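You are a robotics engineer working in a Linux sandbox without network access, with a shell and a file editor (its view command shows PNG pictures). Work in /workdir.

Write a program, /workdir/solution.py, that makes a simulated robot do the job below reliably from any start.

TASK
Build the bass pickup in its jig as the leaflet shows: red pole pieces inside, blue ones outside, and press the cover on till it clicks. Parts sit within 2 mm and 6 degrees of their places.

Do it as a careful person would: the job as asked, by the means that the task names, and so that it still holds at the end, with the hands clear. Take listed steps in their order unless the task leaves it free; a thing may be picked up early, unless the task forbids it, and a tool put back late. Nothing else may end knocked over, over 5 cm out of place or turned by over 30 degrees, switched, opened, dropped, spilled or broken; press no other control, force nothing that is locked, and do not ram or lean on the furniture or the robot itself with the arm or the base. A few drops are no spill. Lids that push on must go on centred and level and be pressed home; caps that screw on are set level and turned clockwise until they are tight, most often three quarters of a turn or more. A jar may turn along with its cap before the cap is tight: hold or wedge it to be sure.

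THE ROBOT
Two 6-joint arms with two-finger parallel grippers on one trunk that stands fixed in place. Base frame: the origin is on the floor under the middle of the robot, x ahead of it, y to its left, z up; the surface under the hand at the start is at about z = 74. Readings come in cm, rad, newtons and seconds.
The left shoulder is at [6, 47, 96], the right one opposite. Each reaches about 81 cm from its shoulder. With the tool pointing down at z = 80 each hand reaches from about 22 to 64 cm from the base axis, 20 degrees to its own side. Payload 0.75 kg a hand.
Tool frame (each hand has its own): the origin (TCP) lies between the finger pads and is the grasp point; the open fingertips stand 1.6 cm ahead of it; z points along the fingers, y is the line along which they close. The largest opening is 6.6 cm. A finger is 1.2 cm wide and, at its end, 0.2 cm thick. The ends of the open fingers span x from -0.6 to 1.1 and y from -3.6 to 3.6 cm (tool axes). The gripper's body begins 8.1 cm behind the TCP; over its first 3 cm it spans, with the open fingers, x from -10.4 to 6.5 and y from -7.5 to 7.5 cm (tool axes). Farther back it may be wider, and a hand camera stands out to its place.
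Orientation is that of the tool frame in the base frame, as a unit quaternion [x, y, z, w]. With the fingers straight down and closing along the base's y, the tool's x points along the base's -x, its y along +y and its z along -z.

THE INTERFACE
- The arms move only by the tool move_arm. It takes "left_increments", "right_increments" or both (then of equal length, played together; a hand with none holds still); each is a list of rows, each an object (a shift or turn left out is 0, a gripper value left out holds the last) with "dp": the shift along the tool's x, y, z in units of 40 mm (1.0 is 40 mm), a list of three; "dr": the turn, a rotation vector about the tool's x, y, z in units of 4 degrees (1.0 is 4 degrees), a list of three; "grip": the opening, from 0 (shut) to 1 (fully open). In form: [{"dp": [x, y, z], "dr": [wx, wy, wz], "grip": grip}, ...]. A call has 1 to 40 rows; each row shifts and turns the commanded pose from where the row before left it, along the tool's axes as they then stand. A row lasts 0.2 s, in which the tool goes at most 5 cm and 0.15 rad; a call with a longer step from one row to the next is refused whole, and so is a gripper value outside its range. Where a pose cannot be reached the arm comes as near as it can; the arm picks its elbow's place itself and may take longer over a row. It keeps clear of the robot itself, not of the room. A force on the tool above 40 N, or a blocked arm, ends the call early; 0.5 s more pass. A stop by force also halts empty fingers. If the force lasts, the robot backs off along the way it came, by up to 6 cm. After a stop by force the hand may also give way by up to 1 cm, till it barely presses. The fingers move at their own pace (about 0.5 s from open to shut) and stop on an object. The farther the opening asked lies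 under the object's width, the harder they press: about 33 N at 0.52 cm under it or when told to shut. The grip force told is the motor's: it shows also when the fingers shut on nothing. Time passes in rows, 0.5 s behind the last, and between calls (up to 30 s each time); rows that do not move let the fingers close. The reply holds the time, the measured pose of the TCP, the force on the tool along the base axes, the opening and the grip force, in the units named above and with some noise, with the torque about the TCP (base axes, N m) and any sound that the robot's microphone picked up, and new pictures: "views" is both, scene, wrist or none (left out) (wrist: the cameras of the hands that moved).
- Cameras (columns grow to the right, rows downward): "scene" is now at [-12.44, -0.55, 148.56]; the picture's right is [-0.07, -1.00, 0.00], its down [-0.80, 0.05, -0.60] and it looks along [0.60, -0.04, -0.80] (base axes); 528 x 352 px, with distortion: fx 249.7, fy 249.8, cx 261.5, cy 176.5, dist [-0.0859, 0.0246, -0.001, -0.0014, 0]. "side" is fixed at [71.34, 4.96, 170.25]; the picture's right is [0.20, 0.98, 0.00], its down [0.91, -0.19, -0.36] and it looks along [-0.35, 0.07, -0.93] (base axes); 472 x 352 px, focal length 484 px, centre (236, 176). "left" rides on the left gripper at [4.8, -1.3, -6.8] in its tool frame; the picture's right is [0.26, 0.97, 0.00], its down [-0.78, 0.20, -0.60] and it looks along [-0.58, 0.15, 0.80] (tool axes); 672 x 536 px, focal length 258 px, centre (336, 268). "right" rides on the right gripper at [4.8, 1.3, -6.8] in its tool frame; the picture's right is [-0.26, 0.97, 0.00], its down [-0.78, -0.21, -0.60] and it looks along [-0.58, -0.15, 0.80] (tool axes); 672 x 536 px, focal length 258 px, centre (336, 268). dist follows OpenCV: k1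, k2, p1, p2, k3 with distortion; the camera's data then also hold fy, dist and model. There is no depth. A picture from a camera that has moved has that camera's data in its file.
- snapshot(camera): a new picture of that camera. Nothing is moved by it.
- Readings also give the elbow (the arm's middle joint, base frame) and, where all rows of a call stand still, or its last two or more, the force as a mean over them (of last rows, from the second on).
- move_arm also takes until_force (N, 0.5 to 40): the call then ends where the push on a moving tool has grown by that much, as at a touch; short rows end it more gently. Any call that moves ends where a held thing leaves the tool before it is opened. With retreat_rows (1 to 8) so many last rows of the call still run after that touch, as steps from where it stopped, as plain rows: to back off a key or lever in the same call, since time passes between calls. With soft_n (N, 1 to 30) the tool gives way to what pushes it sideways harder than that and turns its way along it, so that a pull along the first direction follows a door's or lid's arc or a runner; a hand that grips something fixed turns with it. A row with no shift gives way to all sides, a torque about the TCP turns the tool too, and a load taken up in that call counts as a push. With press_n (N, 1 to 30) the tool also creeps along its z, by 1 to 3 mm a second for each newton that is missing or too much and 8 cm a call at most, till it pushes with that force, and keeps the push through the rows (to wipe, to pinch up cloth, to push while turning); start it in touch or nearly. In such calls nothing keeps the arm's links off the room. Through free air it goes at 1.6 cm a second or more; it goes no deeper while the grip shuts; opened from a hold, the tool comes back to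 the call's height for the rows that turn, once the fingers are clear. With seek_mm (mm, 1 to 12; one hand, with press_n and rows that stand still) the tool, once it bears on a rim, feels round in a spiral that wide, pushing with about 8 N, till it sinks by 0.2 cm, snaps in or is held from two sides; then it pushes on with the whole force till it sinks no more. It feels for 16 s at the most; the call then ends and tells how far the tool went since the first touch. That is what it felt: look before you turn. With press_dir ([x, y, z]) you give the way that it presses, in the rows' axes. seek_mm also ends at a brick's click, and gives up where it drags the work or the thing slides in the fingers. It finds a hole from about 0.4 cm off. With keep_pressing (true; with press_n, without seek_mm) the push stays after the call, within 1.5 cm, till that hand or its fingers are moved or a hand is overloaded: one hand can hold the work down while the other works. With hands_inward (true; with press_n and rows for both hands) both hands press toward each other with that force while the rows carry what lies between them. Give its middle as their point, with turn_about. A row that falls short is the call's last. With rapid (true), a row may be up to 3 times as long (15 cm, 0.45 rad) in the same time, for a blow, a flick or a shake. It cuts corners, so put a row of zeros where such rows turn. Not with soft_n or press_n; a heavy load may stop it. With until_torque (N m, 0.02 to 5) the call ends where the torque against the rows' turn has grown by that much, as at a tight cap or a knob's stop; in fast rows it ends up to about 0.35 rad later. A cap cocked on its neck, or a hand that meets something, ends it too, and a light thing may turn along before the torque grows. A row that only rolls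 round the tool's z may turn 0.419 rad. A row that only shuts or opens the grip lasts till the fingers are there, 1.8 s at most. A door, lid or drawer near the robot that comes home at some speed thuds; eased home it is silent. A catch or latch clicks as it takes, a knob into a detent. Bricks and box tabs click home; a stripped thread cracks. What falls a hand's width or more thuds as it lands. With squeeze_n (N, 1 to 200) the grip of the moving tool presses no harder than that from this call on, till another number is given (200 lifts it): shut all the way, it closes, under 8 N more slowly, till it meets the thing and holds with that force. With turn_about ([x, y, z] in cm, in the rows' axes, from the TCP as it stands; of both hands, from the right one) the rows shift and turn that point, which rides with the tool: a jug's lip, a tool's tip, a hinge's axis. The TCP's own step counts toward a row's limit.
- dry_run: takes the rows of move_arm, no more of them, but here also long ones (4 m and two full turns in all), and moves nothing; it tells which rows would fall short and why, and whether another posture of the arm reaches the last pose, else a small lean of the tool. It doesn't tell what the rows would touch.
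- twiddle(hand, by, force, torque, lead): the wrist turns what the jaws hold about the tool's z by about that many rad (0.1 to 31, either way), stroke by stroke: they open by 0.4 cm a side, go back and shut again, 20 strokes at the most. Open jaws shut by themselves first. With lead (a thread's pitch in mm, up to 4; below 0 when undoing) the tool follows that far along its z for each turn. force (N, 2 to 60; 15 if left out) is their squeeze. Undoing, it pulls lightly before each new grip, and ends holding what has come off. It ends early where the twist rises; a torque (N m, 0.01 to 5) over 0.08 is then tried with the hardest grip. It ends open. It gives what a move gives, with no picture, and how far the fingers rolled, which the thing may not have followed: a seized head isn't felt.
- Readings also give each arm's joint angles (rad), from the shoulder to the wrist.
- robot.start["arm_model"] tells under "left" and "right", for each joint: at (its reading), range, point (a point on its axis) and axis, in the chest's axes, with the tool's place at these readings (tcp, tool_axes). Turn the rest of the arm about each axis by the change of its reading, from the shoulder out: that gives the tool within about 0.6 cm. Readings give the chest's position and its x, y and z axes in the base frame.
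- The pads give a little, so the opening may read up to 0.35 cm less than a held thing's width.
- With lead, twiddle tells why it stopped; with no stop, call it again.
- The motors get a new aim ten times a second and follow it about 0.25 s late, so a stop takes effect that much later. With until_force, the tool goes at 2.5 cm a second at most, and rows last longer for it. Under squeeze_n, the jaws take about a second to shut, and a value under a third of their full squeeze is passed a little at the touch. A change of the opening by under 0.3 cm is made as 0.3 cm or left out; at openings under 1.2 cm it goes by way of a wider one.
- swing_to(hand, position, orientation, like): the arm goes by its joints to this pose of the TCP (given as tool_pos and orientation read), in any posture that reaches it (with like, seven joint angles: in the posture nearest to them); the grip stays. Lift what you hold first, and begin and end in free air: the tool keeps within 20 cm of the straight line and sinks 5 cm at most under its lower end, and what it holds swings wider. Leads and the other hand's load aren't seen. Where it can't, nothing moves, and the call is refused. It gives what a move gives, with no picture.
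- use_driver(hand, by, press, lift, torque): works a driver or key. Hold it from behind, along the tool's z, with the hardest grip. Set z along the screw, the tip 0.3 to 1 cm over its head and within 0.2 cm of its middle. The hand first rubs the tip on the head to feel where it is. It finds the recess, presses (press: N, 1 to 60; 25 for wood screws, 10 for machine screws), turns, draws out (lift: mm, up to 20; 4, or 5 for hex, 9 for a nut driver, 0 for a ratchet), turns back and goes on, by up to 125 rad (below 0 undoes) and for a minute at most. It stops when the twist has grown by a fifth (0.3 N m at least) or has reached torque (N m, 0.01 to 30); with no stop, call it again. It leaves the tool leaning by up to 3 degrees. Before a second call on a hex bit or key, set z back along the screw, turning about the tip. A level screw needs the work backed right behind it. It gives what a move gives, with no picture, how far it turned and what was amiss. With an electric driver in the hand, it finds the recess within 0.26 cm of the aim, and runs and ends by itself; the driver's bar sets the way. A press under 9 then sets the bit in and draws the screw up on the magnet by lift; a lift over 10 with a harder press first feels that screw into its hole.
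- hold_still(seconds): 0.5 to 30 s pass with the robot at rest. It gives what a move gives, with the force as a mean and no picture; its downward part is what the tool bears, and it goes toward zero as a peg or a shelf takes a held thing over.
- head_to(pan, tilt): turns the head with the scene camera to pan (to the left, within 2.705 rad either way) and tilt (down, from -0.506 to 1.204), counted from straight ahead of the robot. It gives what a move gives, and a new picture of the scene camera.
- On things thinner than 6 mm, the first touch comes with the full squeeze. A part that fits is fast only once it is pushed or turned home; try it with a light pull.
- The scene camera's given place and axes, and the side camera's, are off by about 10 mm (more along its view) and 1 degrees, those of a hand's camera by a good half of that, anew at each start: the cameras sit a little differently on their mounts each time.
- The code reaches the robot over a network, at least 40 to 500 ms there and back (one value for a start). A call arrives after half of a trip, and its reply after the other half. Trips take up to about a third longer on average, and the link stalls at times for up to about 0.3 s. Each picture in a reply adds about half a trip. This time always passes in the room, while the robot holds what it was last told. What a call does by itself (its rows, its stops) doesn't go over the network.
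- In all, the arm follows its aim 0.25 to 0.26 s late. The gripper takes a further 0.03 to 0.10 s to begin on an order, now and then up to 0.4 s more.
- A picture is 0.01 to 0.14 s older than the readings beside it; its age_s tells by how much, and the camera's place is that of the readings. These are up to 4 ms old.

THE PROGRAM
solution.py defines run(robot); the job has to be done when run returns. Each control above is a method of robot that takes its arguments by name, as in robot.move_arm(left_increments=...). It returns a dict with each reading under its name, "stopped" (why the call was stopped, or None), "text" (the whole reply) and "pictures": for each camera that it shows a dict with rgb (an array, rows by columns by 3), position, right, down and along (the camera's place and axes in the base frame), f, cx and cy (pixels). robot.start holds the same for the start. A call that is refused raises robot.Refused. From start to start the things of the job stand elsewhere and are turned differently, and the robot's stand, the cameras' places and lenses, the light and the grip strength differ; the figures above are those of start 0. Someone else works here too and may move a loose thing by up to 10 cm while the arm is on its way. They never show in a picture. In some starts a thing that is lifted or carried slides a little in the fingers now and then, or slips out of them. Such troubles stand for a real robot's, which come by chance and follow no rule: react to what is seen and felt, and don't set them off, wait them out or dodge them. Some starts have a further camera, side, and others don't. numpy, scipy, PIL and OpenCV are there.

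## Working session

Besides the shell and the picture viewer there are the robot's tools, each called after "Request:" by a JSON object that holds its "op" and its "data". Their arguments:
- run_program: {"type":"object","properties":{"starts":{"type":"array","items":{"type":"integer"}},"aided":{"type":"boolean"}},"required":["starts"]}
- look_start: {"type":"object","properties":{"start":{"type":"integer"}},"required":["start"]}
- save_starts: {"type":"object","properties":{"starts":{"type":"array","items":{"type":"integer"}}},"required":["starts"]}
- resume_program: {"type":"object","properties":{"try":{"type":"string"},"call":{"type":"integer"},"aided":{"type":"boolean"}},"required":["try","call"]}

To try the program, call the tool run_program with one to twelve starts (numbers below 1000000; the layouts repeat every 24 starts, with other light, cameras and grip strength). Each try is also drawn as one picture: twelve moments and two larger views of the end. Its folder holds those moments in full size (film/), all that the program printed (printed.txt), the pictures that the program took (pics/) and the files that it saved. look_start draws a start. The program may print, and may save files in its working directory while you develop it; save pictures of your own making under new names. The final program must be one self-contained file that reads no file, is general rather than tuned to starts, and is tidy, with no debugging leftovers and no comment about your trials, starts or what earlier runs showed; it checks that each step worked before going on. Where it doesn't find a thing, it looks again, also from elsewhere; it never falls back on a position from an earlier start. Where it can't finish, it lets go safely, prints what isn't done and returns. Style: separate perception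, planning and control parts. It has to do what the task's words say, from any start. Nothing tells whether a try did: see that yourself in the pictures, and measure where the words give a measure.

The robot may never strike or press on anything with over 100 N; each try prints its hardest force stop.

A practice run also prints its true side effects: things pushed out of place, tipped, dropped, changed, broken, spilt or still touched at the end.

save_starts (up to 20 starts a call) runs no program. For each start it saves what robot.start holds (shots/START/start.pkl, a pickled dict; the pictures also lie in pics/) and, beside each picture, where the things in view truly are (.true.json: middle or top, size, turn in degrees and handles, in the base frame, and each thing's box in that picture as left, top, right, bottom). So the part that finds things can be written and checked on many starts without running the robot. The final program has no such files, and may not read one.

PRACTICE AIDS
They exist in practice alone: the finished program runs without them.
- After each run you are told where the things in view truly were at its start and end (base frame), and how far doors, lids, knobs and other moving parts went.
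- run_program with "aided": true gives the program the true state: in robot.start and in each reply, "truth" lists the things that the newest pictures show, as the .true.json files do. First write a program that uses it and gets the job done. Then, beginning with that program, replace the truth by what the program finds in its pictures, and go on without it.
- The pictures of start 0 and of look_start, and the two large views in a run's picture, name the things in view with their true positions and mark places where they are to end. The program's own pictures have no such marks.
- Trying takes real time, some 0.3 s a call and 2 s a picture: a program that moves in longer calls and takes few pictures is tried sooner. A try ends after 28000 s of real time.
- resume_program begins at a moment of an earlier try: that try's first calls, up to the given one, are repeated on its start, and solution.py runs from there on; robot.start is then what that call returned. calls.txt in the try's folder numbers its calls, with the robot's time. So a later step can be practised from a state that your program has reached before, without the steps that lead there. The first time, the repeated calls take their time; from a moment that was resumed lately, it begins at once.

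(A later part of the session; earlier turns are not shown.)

```bash
cd /workdir; cat src/a_geometry.py src/b_models.py
```

```text
import contextlib
import copy
import functools
import itertools
import re
from collections import Counter
from dataclasses import dataclass, field, replace

import cv2
import numpy as np
from scipy.spatial import ConvexHull
from scipy.spatial.transform import Rotation

# ======================================================================================
# Geometry (cm, rad; poses are 4 x 4 matrices)
# ======================================================================================

UP = np.array([0.0, 0.0, 1.0])
DEG = np.pi / 180
inv, norm = np.linalg.inv, np.linalg.norm


def pose(rotation=None, position=(0, 0, 0)):
    T = np.eye(4)
    if rotation is not None:
        T[:3, :3] = rotation
    T[:3, 3] = position
    return T


def shift(x=0.0, y=0.0, z=0.0):
    return pose(None, (x, y, z))


def rot_y(angle):
    c, s = np.cos(angle), np.sin(angle)
    return np.array([[c, 0, s], [0, 1, 0], [-s, 0, c]])


def rot_z(angle):
    c, s = np.cos(angle), np.sin(angle)
    return np.array([[c, -s, 0], [s, c, 0], [0, 0, 1]])


def twist(x):
    """The pose with shift x[:3] and rotation vector x[3:]."""
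    return pose(cv2.Rodrigues(np.array(x[3:6], float))[0], x[:3])


def untwist(T):
    R = T[:3, :3]
    axis = np.array([R[2, 1] - R[1, 2], R[0, 2] - R[2, 0], R[1, 0] - R[0, 1]]) / 2
    sine, cosine = norm(axis), (np.trace(R) - 1) / 2
    if cosine < -0.9:
        return np.r_[T[:3, 3], Rotation.from_matrix(R).as_rotvec()]
    return np.r_[T[:3, 3], axis * (np.arctan2(sine, cosine) / sine if sine > 1e-12 else 1.0)]


def apply(T, points):
    return np.asarray(points) @ T[:3, :3].T + T[:3, 3]


def unit(v):
    return v / np.maximum(norm(v, axis=-1, keepdims=True), 1e-9)


def wrap(angle):
    return (angle + np.pi) % (2 * np.pi) - np.pi


def yaw_of(T):
    return np.arctan2(T[1, 0], T[0, 0])


def tilt_of(T):
    return np.arccos(np.clip(T[2, 2], -1, 1))


def turn_between(a, b):
    return norm(untwist(inv(a) @ b)[3:])


def hand_axes(heading, lean):
    """Fingers down, closing axis level, tips swung by lean toward heading.

    With a positive lean the hand camera is underneath, with a negative one on top.
    """
    return rot_z(heading) @ rot_y(np.pi - lean)


def jacobian(function, x, step=1e-5):
    base = function(x)
    return base, np.array([(function(x + step * e) - base) / step for e in np.eye(len(x))]).T


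class Chain:
    """Closed-form kinematics of one arm: waist, shoulder, elbow, roll, pitch, roll."""

    def __init__(self, start, side):
        model = start["arm_model"][side]
        chest = pose(Rotation.from_matrix(np.transpose(start["chest axes"])).as_matrix(),
                     start["chest position"])
        points, tcp = apply(chest, model["point"]), apply(chest, model["tcp"])
        self.shoulder, elbow, wrist = points[1], points[3], points[5]
        self.upper, self.fore = norm(elbow - self.shoulder), norm(wrist - elbow)
        self.hand = norm(tcp - wrist)
        self.crank = np.arccos((elbow - self.shoulder)[2] / self.upper) - model["at"][1]
        ranges = np.array(model["range"])[[0, 1, 3, 4, 5, 6]]
        self.low, self.high = ranges.T
        axes = Rotation.from_matrix(np.transpose(model["tool_axes"])).as_matrix()
        self.at_start = chest @ pose(axes, model["tcp"])

    def joints_at(self, q):
        """Elbow, wrist centre and tool pose."""
        out = np.array([np.cos(q[0]), np.sin(q[0]), 0.0])
        a, b = q[1] + self.crank, q[1] + q[2]
        elbow = self.shoulder + self.upper * (np.sin(a) * out + np.cos(a) * UP)
        wrist = elbow + self.fore * (np.sin(b) * out + np.cos(b) * UP)
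        R = rot_z(q[0]) @ rot_y(b) @ rot_z(q[3]) @ rot_y(q[4]) @ rot_z(q[5])
        return elbow, wrist, pose(R, wrist + self.hand * R[:, 2])

    def forward(self, q):
        return self.joints_at(q)[2]

    def span(self, T):
        """Distance from the shoulder to the wrist centre."""
        return norm(T[:3, 3] - self.hand * T[:3, 2] - self.shoulder)

    def inverse(self, T):
        """Elbow-up joint angles; beyond reach, those of the stretched arm."""
        d = T[:3, 3] - self.hand * T[:3, 2] - self.shoulder
        cosine = (d @ d - self.upper ** 2 - self.fore ** 2) / (2 * self.upper * self.fore)
        bend = np.arccos(np.clip(cosine, -1, 1))
        a = np.arctan2(norm(d[:2]), d[2]) - np.arctan2(self.fore * np.sin(bend),
                                                       self.upper + self.fore * np.cos(bend))
        waist = np.arctan2(d[1], d[0])
        W = (rot_z(waist) @ rot_y(a + bend)).T @ T[:3, :3]
        return np.array([waist, a - self.crank, bend + self.crank, np.arctan2(W[1, 2], W[0, 2]),
                         np.arccos(np.clip(W[2, 2], -1, 1)), np.arctan2(W[2, 1], -W[2, 0])])

    def gravity_levers(self, q):
        """Relative gravity load on the shoulder and the elbow."""
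        fore = np.sin(q[1] + q[2])
        return 0.6 * np.sin(q[1] + self.crank) + 0.4 * fore, fore


# ======================================================================================
# What the things look like
# ======================================================================================

TABLE_Z = 74.0
WORK_AREA = np.array([[18.0, -48.0], [76.0, 58.0]])
PLATE_TOP = 1.7                     # above the table
HOLE_PITCH = 1.9
HOLE_X = tuple(HOLE_PITCH * k for k in (-1.5, -0.5, 0.5, 1.5))
ROW_Y = 1.14                        # each coil's distance from the middle of the plate
PIN_X, PIN_HEIGHT = 1.9, 0.9

# Weights that turn a colour into one signed channel; ANY takes every change of colour.
ANY, BRIGHT, YELLOW = (0, 0, 0), (0.33, 0.34, 0.33), (0.5, 0.5, -1)
RED, BLUE = (0.6, -1.1, 0.5), (-0.7, -0.3, 1)


class Solid:
    """A convex body."""

    def __init__(self, corners, planes=None):
        self.corners = np.asarray(corners, float)
        if planes is None:
            planes = np.unique(ConvexHull(self.corners).equations.round(6), axis=0)
        self.planes = planes

    @classmethod
    def box(cls, x, y, z):
        return cls(list(itertools.product(x, y, z)))

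    @property
    def top(self):
        return self.corners[:, 2].max()

    def outline(self, step):
        """Points along the edges."""
        touching = (abs(self.corners @ self.planes[:, :3].T + self.planes[:, 3]) < 1e-3) * 1
        return np.vstack([np.linspace(a, b, int(norm(b - a) / step) + 2) for a, b in
                          self.corners[np.argwhere(np.triu(touching @ touching.T, 1) > 1)]])

    def moved(self, T):
        normals = self.planes[:, :3] @ T[:3, :3].T
        return Solid(apply(T, self.corners),
                     np.c_[normals, self.planes[:, 3] - normals @ T[:3, 3]])

    def distance(self, points):
        """Signed distance, a little short near corners."""
        return (points @ self.planes[:, :3].T + self.planes[:, 3]).max(axis=-1)

    def hides(self, eye, points, margin):
        """Which lines of sight pass through the body, grown by margin."""
        start = self.planes[:, :3] @ eye + self.planes[:, 3] - margin
        slope = (points - eye) @ self.planes[:, :3].T
        t = -start / np.where(abs(slope) < 1e-9, 1e-9, slope)
        enter = np.where(slope < 0, t, 0).max(axis=1)
        leave = np.where(slope >= 0, t, 1).min(axis=1)
        return enter < leave


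@dataclass
class Edges:
    """Points on visible edges, the edges' directions, the way out of the face, a colour."""
    points: np.ndarray
    tangents: np.ndarray
    outward: np.ndarray
    colour: np.ndarray
    group: np.ndarray

    @classmethod
    def of(cls, points, tangents, outward, colour=ANY, group=0):
        rows = [np.broadcast_to(np.asarray(a, float), np.shape(points))
                for a in (points, tangents, outward, colour)]
        return cls(*rows, np.full(len(points), group))

    @classmethod
    def level(cls, curve, z, colour=ANY, group=0):
        points, normals = curve
        return cls.of(points + z * UP, np.cross(UP, normals), normals, colour, group)

    @classmethod
    def line(cls, a, b, outward, colour=ANY, group=0, step=0.1):
        a, b = np.asarray(a, float), np.asarray(b, float)
        count = max(1, round(norm(b - a) / step))
        points = a + (b - a) * (np.arange(count)[:, None] + 0.5) / count
        return cls.of(points, unit(b - a), outward, colour, group)

    def __add__(self, other):
        return Edges(*(np.concatenate([a, b])
                       for a, b in zip(vars(self).values(), vars(other).values())))

    def __getitem__(self, keep):
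        return Edges(*(a[keep] for a in vars(self).values()))

    def moved(self, T):
        R = T[:3, :3].T
        return Edges(apply(T, self.points), self.tangents @ R, self.outward @ R, self.colour,
                     self.group)

    def facing(self, eye):
        return np.sum((eye - self.points) * self.outward, axis=1) > 0


def circle(radius, count, x=0.0, y=0.0):
    angles = (np.arange(count) + 0.5) * 2 * np.pi / count
    normals = np.c_[np.cos(angles), np.sin(angles), np.zeros(count)]
    return normals * radius + (x, y, 0), normals


def rounded_box(length, width, radius, count):
    """Evenly spaced points, with normals, round a rectangle with rounded corners."""
    a, b = length / 2 - radius, width / 2 - radius
    arc = np.pi / 2 * radius
    s = (np.arange(count // 4) + 0.5) / (count // 4) * (b + arc + a)
    angle = np.clip((s - b) / radius, 0, np.pi / 2)
    normals = np.c_[np.cos(angle), np.sin(angle), 0 * s]
    points = np.c_[a - np.maximum(s - b - arc, 0), np.minimum(s, b), 0 * s] + radius * normals
    mirrors = [(sx, sy, 1) for sx in (1, -1) for sy in (1, -1)]
    return np.vstack([points * m for m in mirrors]), np.vstack([normals * m for m in mirrors])


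OUTLINE, HOLES, FOOT = 0, 1, 2      # groups of edges


class Slab:
    """A flat part with holes. Its origin is the middle of its foot, x is its long axis."""

    def __init__(self, length, width, height, corner, holes=(), colour=ANY, foot=True):
        self.length, self.width, self.height, self.foot = length, width, height, foot
        self.rim = rounded_box(length, width, corner, 160)
        self.top = Edges.level(self.rim, height, colour, OUTLINE)
        for x, y, radius in holes:
            ring = circle(radius, 20 if radius > 0.3 else 8, x, y)
            self.top += Edges.level(ring, height, ANY, HOLES)
        rim = self.rim[0][np.r_[True, np.any(np.diff(self.rim[1], axis=0) != 0, axis=1)]]
        self.solid = Solid(np.vstack([rim, rim + height * UP]))

    def edges(self, eye):
        if not self.foot:
            return self.top
        foot = Edges.level(self.rim, 0.0, ANY, FOOT)[::2]
        return self.top + foot[np.sum(unit(eye - foot.points) * foot.outward, axis=1) > 0.2]


class Rod:
    """A pole piece: a steel cylinder, painted from a band upward. Its origin is its foot."""

    def __init__(self, height, band, colour, radius=0.46):
        self.height, self.band, self.colour, self.radius = height, band, colour, radius
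        self.length = self.width = 2 * radius
        self.ring = circle(radius, 36)
        rim = self.ring[0][::3]
        self.solid = Solid(np.vstack([rim, rim + height * UP]))
        self.paint = Solid(np.vstack([rim + band * UP, rim + height * UP]))
        self.middle = (band + height) / 2 * UP

    def edges(self, eye):
        top = Edges.level(self.ring, self.height, self.colour, OUTLINE)
        band = Edges.level(self.ring, self.band, self.colour, OUTLINE)
        foot = Edges.level(self.ring, 0.0, ANY, FOOT)
        near = top.facing(eye)
        top.outward = unit(top.outward + UP)
        band.outward = unit(band.outward - UP)
        edges = (top[~near if eye[2] > self.height else near] + band[near]
                 + foot[near if eye[2] > 0 else ~near])
        reach = norm(eye[:2])
        if reach > 1.5 * self.radius:
            for side in (1, -1):
                normal = rot_z(np.arctan2(eye[1], eye[0])
                               + side * np.arccos(self.radius / reach))[:, 0]
                low, mid, high = (normal * self.radius + z * UP
                                  for z in (0.05, self.band, self.height - 0.05))
                edges += Edges.line(mid, high, normal, self.colour, OUTLINE, 0.08)
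                edges += Edges.line(low, mid, normal, ANY, FOOT, 0.12)
        return edges


class Tent:
    """The leaflet. Its origin is the middle of its printed face's foot, y points behind it."""

    def __init__(self, length, depth, height):
        self.length, self.height = length, height
        a, ridge = np.array([length / 2, 0, 0]), np.array([0, depth / 2, height])
        self.solid = Solid([end + p for end in (a, -a) for p in (0, ridge, (0, depth, 0))])
        self.foot = Edges.line(-a, a, -unit(ridge), BRIGHT, FOOT, 1.0)
        self.sides = (Edges.line(a, a + ridge, unit(a), BRIGHT, OUTLINE, 1.0)
                      + Edges.line(-a, ridge - a, -unit(a), BRIGHT, OUTLINE, 1.0))

    def edges(self, eye):
        return self.foot + self.sides


class Assembly:
    """The baseplate and the parts on it, as one shape in the plate's axes."""

    def __init__(self, parts):
        self.parts, self.height = parts, 0.0

    def edges(self, eye):
        edges = PLATE.top
        for part in self.parts:
            edges = edges[~part.solid.hides(eye, edges.points, 0.07)]
        for part in self.parts:
            if isinstance(part.shape, Slab):
                own = part.shape.top.moved(part.T)
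                for other in self.parts:
                    if other is not part:
                        own = own[~other.solid.hides(eye, own.points, 0.07)]
                edges += own
        return edges


LEAFLET = Tent(42.0, 19.3, 26.5)
RACK = Slab(12.16, 7.56, 1.6, 0.02, [(x, y, 0.52) for x in (-4.5, -1.5, 1.5, 4.5)
                                     for y in (-2.2, 2.2)], foot=False)
RACK_FLANGE = Solid.box((-7.5, 7.5), (-3.78, 3.78), (0, 0.8))
TABLE = Solid.box((-50, 150), (-150, 150), (0, TABLE_Z))
ROBOT_BASE = Solid.box((-50, 19.0), (-150, 150), (0, 84.5))
JIG = [Solid.box((-7.1, 7.1), (-4.4, 4.4), (-PLATE_TOP, -0.35)),      # round the plate's top
       Solid.box((-5.8, 5.8), (-3.7, 3.7), (-PLATE_TOP, 0.05))]
PLATE = Slab(9.6, 5.4, 0.0001, 0.4, colour=YELLOW, foot=False)
COIL = Slab(8.4, 2.17, 1.27, 1.084,
            [(x, 0, 0.475) for x in HOLE_X] + [(x, 0, 0.16) for x in (-PIN_X, PIN_X)])
COVER = Slab(8.91, 4.94, 1.72, 0.52, [(x, y, 0.535) for x in HOLE_X for y in (-ROW_Y, ROW_Y)])
SHAPES = {"black coil": COIL, "cream coil": COIL, "cover": COVER,
          "red pole": Rod(2.08, 1.16, RED), "blue pole": Rod(1.86, 0.95, BLUE)}

# The leaflet's steps: each part and its seat in the plate's axes, whose y points to the leaflet.
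STEPS = ([("black coil", shift(0, ROW_Y)), ("cream coil", shift(0, -ROW_Y))]
         + [(name, shift(x, y)) for name, columns in (("red pole", HOLE_X[1:3]),
                                                      ("blue pole", HOLE_X[::3]))
            for y in (ROW_Y, -ROW_Y) for x in columns]
         + [("cover", shift())])

# The hand, in tool axes. A finger is given by sections (z, least x, greatest x, thickness).
FULL_OPENING, PAD_GIVE = 6.6, 0.35
TIP, TIP_HALF_WIDTH = np.array([0.35, 0.0, 1.65]), 0.53      # the middle of the fingers' ends
FINGER_SECTIONS = ((1.65, -0.18, 0.88, 0.2), (-1.8, -1.9, 1.5, 1.9), (-3.2, -2.8, 2.75, 2.45),
                   (-6.9, -2.4, 2.4, 2.45))


def finger_piece(lower, upper, side):
    return Solid([(x, side * t, z) for z, x0, x1, thickness in (lower, upper)
                  for x in (x0, x1) for t in (0, thickness)])


FINGER_PIECES = [(side, finger_piece(lower, upper, side)) for side in (1, -1)
                 for lower, upper in zip(FINGER_SECTIONS, FINGER_SECTIONS[1:])]
HAND_BODY = [Solid.box((-2.4, 3.2), (-7.6, 7.6), (-9.4, -6.8)),
             Solid.box((-3.8, 2.4), (-3.2, 3.2), (-23.0, -9.0)),
             Solid([(x, y, z) for x, z in ((5.9, -6.6), (6.7, -7.9), (5.1, -9.1), (4.4, -7.2))
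                    for y in (-2.5, 2.5)]),
             Solid([(x, y, z) for x, z in ((-10.3, -8.7), (-11.4, -11), (-7.4, -13.2), (-3.8, -11))
                    for y in (-2.6, 2.6)])]


@functools.lru_cache(64)
def finger_solids(opening):
    return [piece.moved(shift(y=side * opening / 2)) for side, piece in FINGER_PIECES]
```

```bash
cd /workdir; cat src/c_fitting.py src/d_finding.py src/e_calibration.py
```

```text
# ======================================================================================
# Perception: fitting models to pictures
# ======================================================================================

# Hue (degrees, from and to) and least saturation.
TINTS = {"red pole": (340, 371, 0.38), "blue pole": (200, 245, 0.3), "brass": (37, 60, 0.33),
         "wood": (20, 37, 0.25)}


def on_table(points, margin=0.0):
    """Which points lie over the part of the table where the work is."""
    flat = np.asarray(points)[..., :2]
    return np.all((flat > WORK_AREA[0] - margin) & (flat < WORK_AREA[1] + margin), axis=-1)


def camera_pose(picture):
    axes = np.transpose([picture["right"], picture["down"], picture["along"]])
    return pose(Rotation.from_matrix(axes).as_matrix(), picture["position"])


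class Camera:
    """A hand camera at pose T, with the bodies that stand before its lens."""

    def __init__(self, picture, T, screens=()):
        self.T, self.screens, self.f = T, list(screens), picture["f"]
        self.centre = np.array([picture["cx"], picture["cy"]]) - 0.5
        self.size = np.array(picture["rgb"].shape[1::-1])

    @property
    def eye(self):
        return self.T[:3, 3]

    def project(self, points):
        local = (np.asarray(points) - self.eye) @ self.T[:3, :3]
        return local[..., :2] / np.maximum(local[..., 2:], 1e-3) * self.f + self.centre

    def rays(self, pixels):
        flat = (np.asarray(pixels, float) - self.centre) / self.f
        return np.concatenate([flat, np.ones_like(flat[..., :1])], -1) @ self.T[:3, :3].T

    def at_height(self, pixels, z):
        rays = self.rays(pixels)
        return self.eye + rays * (z - self.eye[2]) / np.minimum(rays[..., 2:], -1e-3)

    def sees(self, points, screens=(), margin=0.08):
        pixels = self.project(points)
        seen = np.all((pixels > 3) & (pixels < self.size - 4), axis=1)
        for solid in itertools.chain(self.screens, screens):
            seen &= ~solid.hides(self.eye, points, margin)
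        return seen

    def silhouette(self, solids, grow=0):
        """Pixels covered by the solids."""
        mask = np.zeros(self.size[::-1], np.uint8)
        for solid in solids:
            corners = solid.corners
            depth = (corners - self.eye) @ self.T[:3, 2] - 0.3
            cuts = [corners[i] + (corners[j] - corners[i]) * depth[i] / (depth[i] - depth[j])
                    for i in np.flatnonzero(depth > 0) for j in np.flatnonzero(depth <= 0)]
            points = np.array(list(corners[depth > 0]) + cuts)
            if len(points) >= 3:
                hull = cv2.convexHull(np.clip(self.project(points), -2e4, 2e4).astype(np.int32))
                cv2.fillConvexPoly(mask, hull, 1)
        return cv2.dilate(mask, np.ones((2 * grow + 1,) * 2, np.uint8)) > 0


class View(Camera):
    """A picture, with its colours scaled so that the table is a neutral grey of 120."""

    def __init__(self, picture, T, screens=()):
        super().__init__(picture, T, screens)
        self.picture = picture
        self.open = ~self.silhouette(self.screens, 3)
        pixels = np.argwhere(self.open)[::23, ::-1]
        table = pixels[on_table(self.at_height(pixels, TABLE_Z), -8.0)]
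        columns, rows = (table if len(table) > 300 else pixels).T
        rgb = picture["rgb"].astype(np.float32)
        self.rgb = rgb * (120 / np.median(rgb[rows, columns], axis=0).clip(20))
        fine = (self.rgb - cv2.GaussianBlur(self.rgb, (0, 0), 1.5)).mean(axis=2)
        self.grain = max(0.7, 1.5 * float(np.median(abs(fine[rows, columns]))))
        hue, saturation, value = cv2.split(
            cv2.cvtColor(cv2.GaussianBlur(self.rgb, (0, 0), 0.8), cv2.COLOR_RGB2HSV))
        self.tinted = {tint: ((hue - low) % 360 < high - low) & (saturation > least)
                       & (saturation * value > 18) for tint, (low, high, least) in TINTS.items()}


def sample(image, pixels):
    flat = pixels.reshape(-1, 2).astype(np.float32)
    grid = np.zeros((len(flat) // 1000 + 1, 1000, 2), np.float32)
    grid.reshape(-1, 2)[:len(flat)] = flat
    values = cv2.remap(image, grid, None, cv2.INTER_CUBIC, borderMode=cv2.BORDER_REPLICATE)
    return values.reshape((-1,) + image.shape[2:])[:len(flat)].reshape(
        pixels.shape[:-1] + image.shape[2:])


def in_picture(view, edges):
    """The edges' pixels and their outward normals there."""
    pixels = view.project(edges.points)
    along = unit(view.project(edges.points + 0.01 * edges.tangents) - pixels)
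    normals = along[:, ::-1] * (1, -1)
    out = view.project(edges.points + 0.01 * edges.outward) - pixels
    return pixels, normals * np.where(np.sum(normals * out, axis=1) < 0, -1, 1)[:, None]


def contrast(inner, outer, colour):
    """The step from inner to outer, in each edge's own channel."""
    step = inner - outer
    return np.where(colour.any(axis=-1), np.sum(step * colour, axis=-1), norm(step, axis=-1) / 1.7)


def search_edges(view, edges, reach):
    """Looks across each edge for the nearest clear step: pixels, normals and trust."""
    pixels, normals = in_picture(view, edges)
    offsets = np.arange(-reach - 1.25, reach + 1.3, 0.25)
    lines = pixels[:, None] + offsets[:, None] * normals[:, None]
    along = (normals[:, ::-1] * (1, -1))[:, None]
    profile = sum(sample(view.rgb, lines + k * along) for k in (-0.9, 0, 0.9)) / 3
    steps = contrast(profile[:, :-8], profile[:, 8:], edges.colour[:, None])
    before, here, after = steps[:, :-2], steps[:, 1:-1], steps[:, 2:]
    offsets = offsets[5:-5]
    clear = np.maximum(here - 2.0 * view.grain, 0) * (here >= before) * (here > after)
    best = np.argmax(np.sqrt(clear) * np.exp(-(offsets / reach) ** 2), axis=1)
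    a, b, c, clear = (v[np.arange(len(best)), best] for v in (before, here, after, clear))
    found = offsets[best] + 0.125 * np.clip((a - c) / np.minimum(a - 2 * b + c, -1e-6), -1, 1)
    return pixels + found[:, None] * normals, normals, clear / (clear + 2.5 * view.grain)


@dataclass
class Fit:
    T: np.ndarray
    x: np.ndarray = None
    information: np.ndarray = None      # what the pictures tell about x
    matched: np.ndarray = field(default_factory=lambda: np.zeros(3))    # by group of edges
    shown: np.ndarray = field(default_factory=lambda: np.zeros(3))

    def support(self, *groups):
        """The share of the visible edges that were found where the model has them."""
        groups = list(groups or (OUTLINE, HOLES, FOOT))
        return self.matched[groups].sum() / max(self.shown[groups].sum(), 12)


def fit_model(views, shape, place, spread, reaches=(6, 4, 3, 2, 2), screens=(), x=None):
    """Finds the x for which the shape, posed at place(x), lies on the pictures' edges.

    spread is how far each element of x is expected to be from zero.
    """
    spread = np.asarray(spread, float)
    x = np.zeros(len(spread)) if x is None else np.array(x, float)
    for reach in reaches:
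        T, found = place(x), []
        for view in views:
            edges = shape.edges(apply(inv(T), view.eye))
            edges = edges[view.sees(apply(T, edges.points), screens)]
            if len(edges.points):
                found.append((view, edges, *search_edges(view, edges.moved(T), reach)))
        if not found:
            return Fit(T, x, np.zeros((len(x), len(x))))

        def misses(x):
            T = place(x)
            return np.concatenate([np.sum((view.project(apply(T, edges.points)) - pixels) * normals,
                                          axis=1) for view, edges, pixels, normals, _ in found])

        trust = np.concatenate([item[4] for item in found])
        miss, J = jacobian(misses, x)
        step = np.zeros(len(x))
        for scale in np.array([0.6, 0.3, 0.2, 0.2]) * reach:
            weight = trust / (1 + ((miss + J @ step) / scale) ** 2) ** 2 / 0.5 ** 2
            information = J.T @ (J * weight[:, None])
            step = -np.linalg.solve(information + np.diag(spread ** -2),
                                    J.T @ (weight * miss) + x / spread ** 2)
        x = x + step
    groups = np.concatenate([item[1].group for item in found])
    matched = np.minimum(1.5 * trust, 1) * np.exp(-(misses(x) / 1.0) ** 4)
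    return Fit(place(x), x, information, np.bincount(groups, matched, 3),
               np.bincount(groups, None, 3).astype(float))


def turned_about(T, point, x):
    """T, turned by x[3:] about a point and shifted by x[:3], all in the outer frame."""
    return pose(None, point) @ twist(x) @ pose(None, -np.asarray(point)) @ T


def fit_free(views, shape, T, shifts, turns, **options):
    """Fits all six freedoms, along and about the base axes, with these spreads."""
    middle = apply(T, shape.height * UP)
    return fit_model(views, shape, lambda x: turned_about(T, middle, x), np.r_[shifts, turns],
                     **options)


# ======================================================================================
# Perception: finding things
# ======================================================================================


@dataclass(eq=False)
class Thing:
    name: str
    T: np.ndarray
    seen_from: float = np.inf       # the distance of the camera that measured it
    moves: int = 0                  # how often it has been set down elsewhere

    @property
    def shape(self):
        return SHAPES[self.name]

    @property
    def solid(self):
        return self.shape.solid.moved(self.T)

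    @property
    def is_pole(self):
        return isinstance(self.shape, Rod)

    @property
    def is_lying(self):
        return tilt_of(self.T) > 45 * DEG

    @property
    def is_flat(self):
        return tilt_of(self.T) < 3 * DEG and self.T[2, 3] < TABLE_Z + 0.35

    @property
    def middle(self):
        return apply(self.T, self.shape.middle if self.is_pole else self.shape.height * UP)

    def moved(self, T):
        return Thing(self.name, T @ self.T, moves=self.moves)


def blobs(mask, least):
    """The pixels of each connected patch."""
    count, labels, stats, _ = cv2.connectedComponentsWithStats(mask.astype(np.uint8))
    for label, (x, y, width, height, area) in enumerate(stats):
        if label and area >= least:
            yield np.argwhere(labels[y:y + height, x:x + width] == label)[:, ::-1] + (x, y)


def box_round(points):
    """Pose, length and width of the smallest rectangle round level points."""
    (x, y), (a, b), angle = cv2.minAreaRect(points[:, :2].astype(np.float32))
    yaw = angle * DEG + (np.pi / 2 if b > a else 0)
    return pose(rot_z(yaw), (x, y, points[0, 2])), max(a, b), min(a, b)


def turned_like(T, other):
    """T or T turned half round, whichever is more like the other pose."""
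    return T if T[:3, 0] @ other[:3, 0] >= 0 else T @ pose(rot_z(np.pi))


def find_plate(view, expected=None):
    """The fit of the bare baseplate, in its own axes, or None."""
    guesses = [] if expected is None else [expected]
    for pixels in blobs(view.tinted["brass"], 300):
        T, length, width = box_round(view.at_height(pixels, TABLE_Z + PLATE_TOP))
        if on_table(T[:3, 3]) and 7.5 < length < 12 and 4.2 < width < 7:
            guesses.append(turned_like(T, pose(rot_z(-np.pi / 2))))
    fits = []
    for guess in guesses:
        fit = fit_model([view], PLATE, lambda x: guess @ twist(x), [2] * 3 + [0.1] * 3,
                        (14, 10, 7, 5, 3, 2, 2, 2))
        near = expected is None or norm((fit.T - expected)[:3, 3]) < 6
        if near and fit.matched.sum() > 95 and fit.support() > 0.75 and tilt_of(fit.T) < 12 * DEG:
            fits.append(fit)
    return max(fits, key=lambda fit: fit.matched.sum(), default=None)


def find_rack(views, screens):
    """The pose of the wooden rack, or None."""
    fits = []
    for view in views:
        for pixels in blobs(view.tinted["wood"] & ~view.silhouette(screens, 3), 400):
            T, length, width = box_round(view.at_height(pixels, TABLE_Z + 1))
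            if on_table(T[:3, 3]) and abs(length - 15.4) + 2 * abs(width - 8) < 4:
                fits.append(fit_free([view], RACK, T @ shift(z=-1), (0.6, 0.6, 0.002),
                                     (1e-4, 1e-4, 0.05), reaches=(10, 8, 6, 4, 3, 2)))
    fit = max(fits, key=lambda fit: fit.matched.sum(), default=None)
    return fit.T if fit and fit.support() > 0.5 else None


def step_score(view, edges, poses):
    """For each pose, how much of the edges lies on steps from light inside to dark outside."""
    grey = np.log(cv2.GaussianBlur(view.rgb.mean(axis=2), (0, 0), 1.0) + 20)
    grey[~view.open] = np.nan
    grey[[0, -1]] = grey[:, [0, -1]] = np.nan
    inner, outer = (sample(grey, view.project(
        (edges.points + side * edges.outward) @ poses[:, :3, :3].transpose(0, 2, 1)
        + poses[:, None, :3, 3])) for side in (-0.35, 0.35))
    return np.nan_to_num(np.clip(inner - outer, -0.15, 0.15) / 0.15).sum(axis=1)


def find_leaflet(views, jig):
    """The pose of the leaflet that stands behind the jig, or None."""
    poses = np.array([jig @ pose(rot_z(turn * DEG)) @ shift(along, behind, -PLATE_TOP)
                      for turn in range(-25, 26, 2) for behind in np.arange(5, 28, 0.4)
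                      for along in (-15, 0, 15)])
    T = poses[np.argmax(sum(step_score(view, LEAFLET.foot, poses) for view in views))]
    poses = np.array([T @ shift(along) for along in np.arange(-25, 25, 0.3)])
    T = poses[np.argmax(sum(step_score(view, LEAFLET.edges(None), poses) for view in views))]
    fit = fit_model(views, LEAFLET, lambda x: T @ pose(rot_z(x[2]), (x[0], x[1], 0)), (1, 1, 0.05))
    return fit.T if fit.matched[FOOT] > 15 and fit.support(FOOT) > 0.4 else None


def paint_overlap(view, name, T, screens):
    """How well a pole's paint and the pixels of its colour cover each other, from 0 to 1."""
    paint = SHAPES[name].paint.moved(T)
    pixels = view.project(paint.corners)
    low, high = (np.clip(corner, 0, view.size - 1).astype(int)
                 for corner in (pixels.min(axis=0) - 4, pixels.max(axis=0) + 6))
    grid = np.mgrid[low[0]:high[0], low[1]:high[1]].reshape(2, -1).T
    if not len(grid):
        return 0.0
    ends = view.eye + unit(view.rays(grid)) * norm(paint.corners.mean(axis=0) - view.eye)
    shown = view.sees(ends, screens, 0.0) & view.open[grid[:, 1], grid[:, 0]]
    inside = paint.hides(view.eye, 2 * ends - view.eye, 0.0) & shown
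    colour = view.tinted[name][grid[:, 1], grid[:, 0]] & shown
    return np.sum(colour & inside) / max(np.sum(colour | inside), 1)


def resting_poses(view, rod, pixel, solids, lying):
    """The poses in which a pole, at rest on something, would have its paint at a pixel."""
    turns = [rot_z(k * 30 * DEG) @ rot_y(np.pi / 2) for k in range(12)] if lying else [np.eye(3)]
    for support, R in itertools.product([TABLE] + solids, turns):
        paint = R @ rod.middle
        T = pose(R, view.at_height(pixel, support.top + lying * rod.radius + paint[2]) - paint)
        centre = apply(T, rod.height / 2 * UP)
        if (support.distance(np.r_[centre[:2], support.top]) < 0.2
                and all(solid.distance(centre) > 0.15 for solid in solids)):
            yield T


def fit_pole(views, name, T, screens):
    """Fits a pole that stands or lies about at T; gives a score from 0 to 1 and the pose."""
    rod = SHAPES[name]
    middle, turn = apply(T, rod.middle), 0.3 if tilt_of(T) > 45 * DEG else 1e-3
    fit = fit_model(views, rod, lambda x: turned_about(T, middle, np.r_[x[:3], 0, 0, x[3]]),
                    (0.3, 0.3, 0.06, turn), (8, 5, 3, 2, 2), screens)
    overlap = paint_overlap(views[-1], name, fit.T, screens)
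    return 0.5 * fit.support(OUTLINE) + 0.2 * fit.support(FOOT) + 0.3 * overlap, fit.T


def pole_at(views, name, pixel, screens):
    """The score and the pose of the pole whose paint is at a pixel of the last picture."""
    fits = [(0, None)]
    for lying in (False, True):
        fits += [fit_pole(views, name, T, screens)
                 for T in resting_poses(views[-1], SHAPES[name], pixel, screens, lying)]
        best = max(fits, key=lambda fit: fit[0])
        if best[0] > 0.82:
            break
    return best


def paint_spots(view, name, shown):
    """The middles of the patches of a pole's colour that are about as big as its paint."""
    for pixels in blobs(view.tinted[name] & shown, 12):
        point = view.at_height(pixels.mean(axis=0), TABLE_Z + 1.5)
        sight = point - view.eye
        area = view.f ** 2 * norm(sight) / (sight @ view.T[:3, 2]) ** 3
        if on_table(point) and area > 25 and 0.3 < len(pixels) / area < 2.2:
            yield pixels.mean(axis=0)


def paint_near(view, thing):
    """The middle of the pixels of a pole's colour round the place where it should be, or None."""
    pixels = np.argwhere(view.tinted[thing.name])[:, ::-1]
    rays, aim = unit(view.rays(pixels)), unit(thing.middle - view.eye)
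    for radius in (1.1, 0.8, 0.7):
        near = norm(rays - aim, axis=1) < radius / norm(thing.middle - view.eye)
        if near.sum() < 10:
            return None
        aim = unit(rays[near].mean(axis=0))
    return pixels[near].mean(axis=0)


def edge_field(view, z, scale, screens):
    """The edges of the picture laid out flat at height z, as doubled-angle vectors."""
    fine = 2 * scale
    xs, ys = (np.arange(low * fine, high * fine) / fine + 0.5 / fine for low, high in WORK_AREA.T)
    points = np.stack(np.broadcast_arrays(xs[None], ys[:, None], z), axis=-1)
    pixels = view.project(points).astype(np.float32)
    flat = cv2.remap(np.log(cv2.GaussianBlur(view.rgb, (0, 0), 0.7) + 20), pixels, None,
                     cv2.INTER_LINEAR)
    shown = cv2.remap((view.open & ~view.silhouette(screens, 2)).astype(np.uint8), pixels, None,
                      cv2.INTER_NEAREST)
    shown &= norm(points - view.eye, axis=-1) < 55
    flat, shown = (cv2.resize(a, None, fx=0.5, fy=0.5, interpolation=cv2.INTER_AREA)
                   for a in (flat, cv2.erode(shown, np.ones((7, 7), np.uint8))))
    gx, gy = (cv2.Sobel(flat, -1, *order) / 8 for order in ((1, 0), (0, 1)))
    doubled = np.stack([np.mean(gx * gx - gy * gy, axis=2), np.mean(2 * gx * gy, axis=2)], axis=-1)
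    return doubled / (norm(doubled, axis=-1, keepdims=True) + 0.04 ** 2) * shown[..., None]


def match_slab(view, slab, z, screens, scale=5):
    """Rough poses at which the top face of a slab that lies at z matches the picture's edges."""
    field_ = edge_field(view, z + slab.height, scale, screens).astype(np.float32)
    half = int(5.5 * scale)
    field_ = cv2.copyMakeBorder(field_, *[half] * 4, cv2.BORDER_CONSTANT)
    yaws, scores = np.arange(36) * 5 * DEG, []
    for yaw in yaws:
        edges = slab.top.moved(pose(rot_z(yaw)))
        angle = 2 * np.arctan2(edges.outward[:, 1], edges.outward[:, 0])
        template = np.zeros((2 * half + 1, 2 * half + 1, 2), np.float32)
        column, row = np.rint(edges.points[:, :2] * scale + half).astype(int).T
        np.add.at(template, (row, column), np.c_[np.cos(angle), np.sin(angle)] / len(angle))
        scores.append(cv2.matchTemplate(field_, template, cv2.TM_CCORR))
    best, turn = np.max(scores, axis=0), np.argmax(scores, axis=0)
    peaks = np.argwhere((best > 0.3) & (best == cv2.dilate(best, np.ones((5, 5), np.uint8))))
    for row, column in sorted(peaks, key=lambda peak: -best[tuple(peak)])[:8]:
        x, y = WORK_AREA[0] + (np.array([column, row]) + 0.5) / scale
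        yield pose(rot_z(yaws[turn[row, column]]), (x, y, z))


def coil_colour(view, T, screens):
    points = apply(T, [(x, y, COIL.height) for x in np.linspace(-3, 3, 13) for y in (-0.8, 0.8)])
    red, _, blue = np.median(sample(view.rgb, view.project(points[view.sees(points, screens)])), 0)
    return "cream coil" if red > 1.1 * blue and red > 90 else "black coil"


def fit_slab(views, slab, T, screens, flat):
    """Fits a coil or the cover that lies flat on the table, or anyhow."""
    if flat:
        T = pose(rot_z(yaw_of(T)), (*T[:2, 3], TABLE_Z))
    rise, tilt = (0.1, 0.005) if flat else (0.8, 0.2)

    def fit_from(T):
        return fit_free(views, slab, T, (0.5, 0.5, rise), (tilt, tilt, 0.1), screens=screens,
                        reaches=(10, 6, 4, 3, 2, 2) if flat else (10, 8, 6, 5, 4, 3, 2, 2))

    fit = fit_from(T)
    if fit.support(HOLES) > 0.3:        # it may have caught on one hole too far along
        others = [fit_from(fit.T @ shift(way * HOLE_PITCH)) for way in (-1, 1)]
        fit = max([fit] + others, key=lambda fit: fit.matched.sum() - 0.4 * fit.shown.sum())
    return fit


def spot_slabs(view, slabs, screens, flat):
    """Coils and the cover: those that lie flat on the table, or those that lie on something."""
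    fits = [(slab, fit_slab([view], slab, T, screens, flat)) for slab in slabs
            for height in ((0,) if flat else (0.7, 1.7, 3.2))
            for T in match_slab(view, slab, TABLE_Z + height, screens)]
    found = []
    for slab, fit in sorted(fits, key=lambda item: -item[1].matched.sum()):
        whole = fit.shown[[OUTLINE, HOLES]].sum() > 0.65 * len(slab.top.points)
        facing = unit(apply(inv(fit.T), view.eye))[2] > 0.35 and tilt_of(fit.T) < 40 * DEG
        if whole and facing and fit.support(OUTLINE) > 0.6 and fit.support(HOLES) > 0.5:
            thing = Thing("cover" if slab is COVER else coil_colour(view, fit.T, screens), fit.T)
            if all(other.solid.distance(thing.middle - 0.5 * UP) > 0.5 for other in found):
                found.append(thing)
    return found

# ======================================================================================
# Perception: where the hands truly are
# ======================================================================================


class ArmModel:
    """Turns an arm's readings into the true poses of its tool and its camera.

    x holds six joint offsets, the error of the camera's mount, and the sag of two joints.
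    """
    SPREAD = np.r_[[2 * DEG] * 6, [0.5] * 3, [0.6 * DEG] * 3, [0.3 * DEG] * 2]

    def __init__(self, start, side):
        self.chain = Chain(start, side)
        self.lens = start["pictures"][side]
        self.given_mount = inv(self.chain.at_start) @ camera_pose(self.lens)
        self.x = np.zeros(len(self.SPREAD))
        self.shunned = []               # tool poses at which the present step went wrong

    @property
    def mount(self):
        return self.given_mount @ twist(self.x[6:12])

    def offsets(self, q):
        return self.x[:6] + np.r_[0, self.x[12:] * self.chain.gravity_levers(q), 0, 0, 0]

    def tool(self, q):
        return self.chain.forward(q + self.offsets(q))

    def joints_for(self, T):
        """The readings at which the tool is truly at T."""
        q = self.chain.inverse(T)
        return q - self.offsets(q - self.x[:6])

    def camera(self, tool, opening):
        return Camera(self.lens, tool @ self.mount, [s.moved(tool) for s in finger_solids(opening)])

    def view(self, picture, opening):
        q = self.chain.inverse(camera_pose(picture) @ inv(self.given_mount))
        tool = self.tool(q)
        view = View(picture, tool @ self.mount, self.camera(tool, opening).screens)
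        view.q, view.tool = q, tool
        return view


class Calibration:
    """Finds the errors of both arms and the jig's pose from pictures of the baseplate."""

    def __init__(self):
        self.sightings, self.jig = [], None

    def add(self, model, view, fit):
        floor = np.diag([0.025] * 3 + [0.003] * 3) ** 2
        covariance = 3 * inv(fit.information + 1e-3 * np.eye(6)) + floor
        self.sightings.append((model, view.q, inv(view.T) @ fit.T,
                               np.linalg.cholesky(inv(covariance)).T))
        if self.jig is None:
            self.jig = pose(rot_z(yaw_of(fit.T)), (*fit.T[:2, 3], TABLE_Z + PLATE_TOP))
        self.solve()

    def misses(self, jig):
        return np.array([weight @ untwist(inv(model.tool(q) @ model.mount @ local) @ jig)
                         for model, q, local, weight in self.sightings])

    def agreeing(self, model):
        """How many of an arm's pictures the calibration explains."""
        return sum(sighting[0] is model and norm(miss) < 6
                   for sighting, miss in zip(self.sightings, self.misses(self.jig)))

    def solve(self):
        models = list(dict.fromkeys(sighting[0] for sighting in self.sightings))
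        spread = np.r_[np.tile(ArmModel.SPREAD, len(models)), 5, 5, 0.3]

        def jig_at(z):
            x = z * spread
            for model, part in zip(models, np.split(x[:-3], len(models))):
                model.x = part
            return self.jig @ pose(rot_z(x[-1]), (x[-3], x[-2], 0))

        z = np.r_[np.concatenate([model.x for model in models]), 0, 0, 0] / spread
        for scale in (np.inf, 30, 10, 5, 4):
            miss, J = jacobian(lambda z: self.misses(jig_at(z)).ravel(), z)
            weight = np.repeat(1 / (1 + (norm(miss.reshape(-1, 6), axis=1) / scale) ** 2), 6)
            z = z - np.linalg.solve(J.T @ (J * weight[:, None]) + np.eye(len(z)),
                                    J.T @ (weight * miss) + z)
        self.jig = jig_at(z)
```

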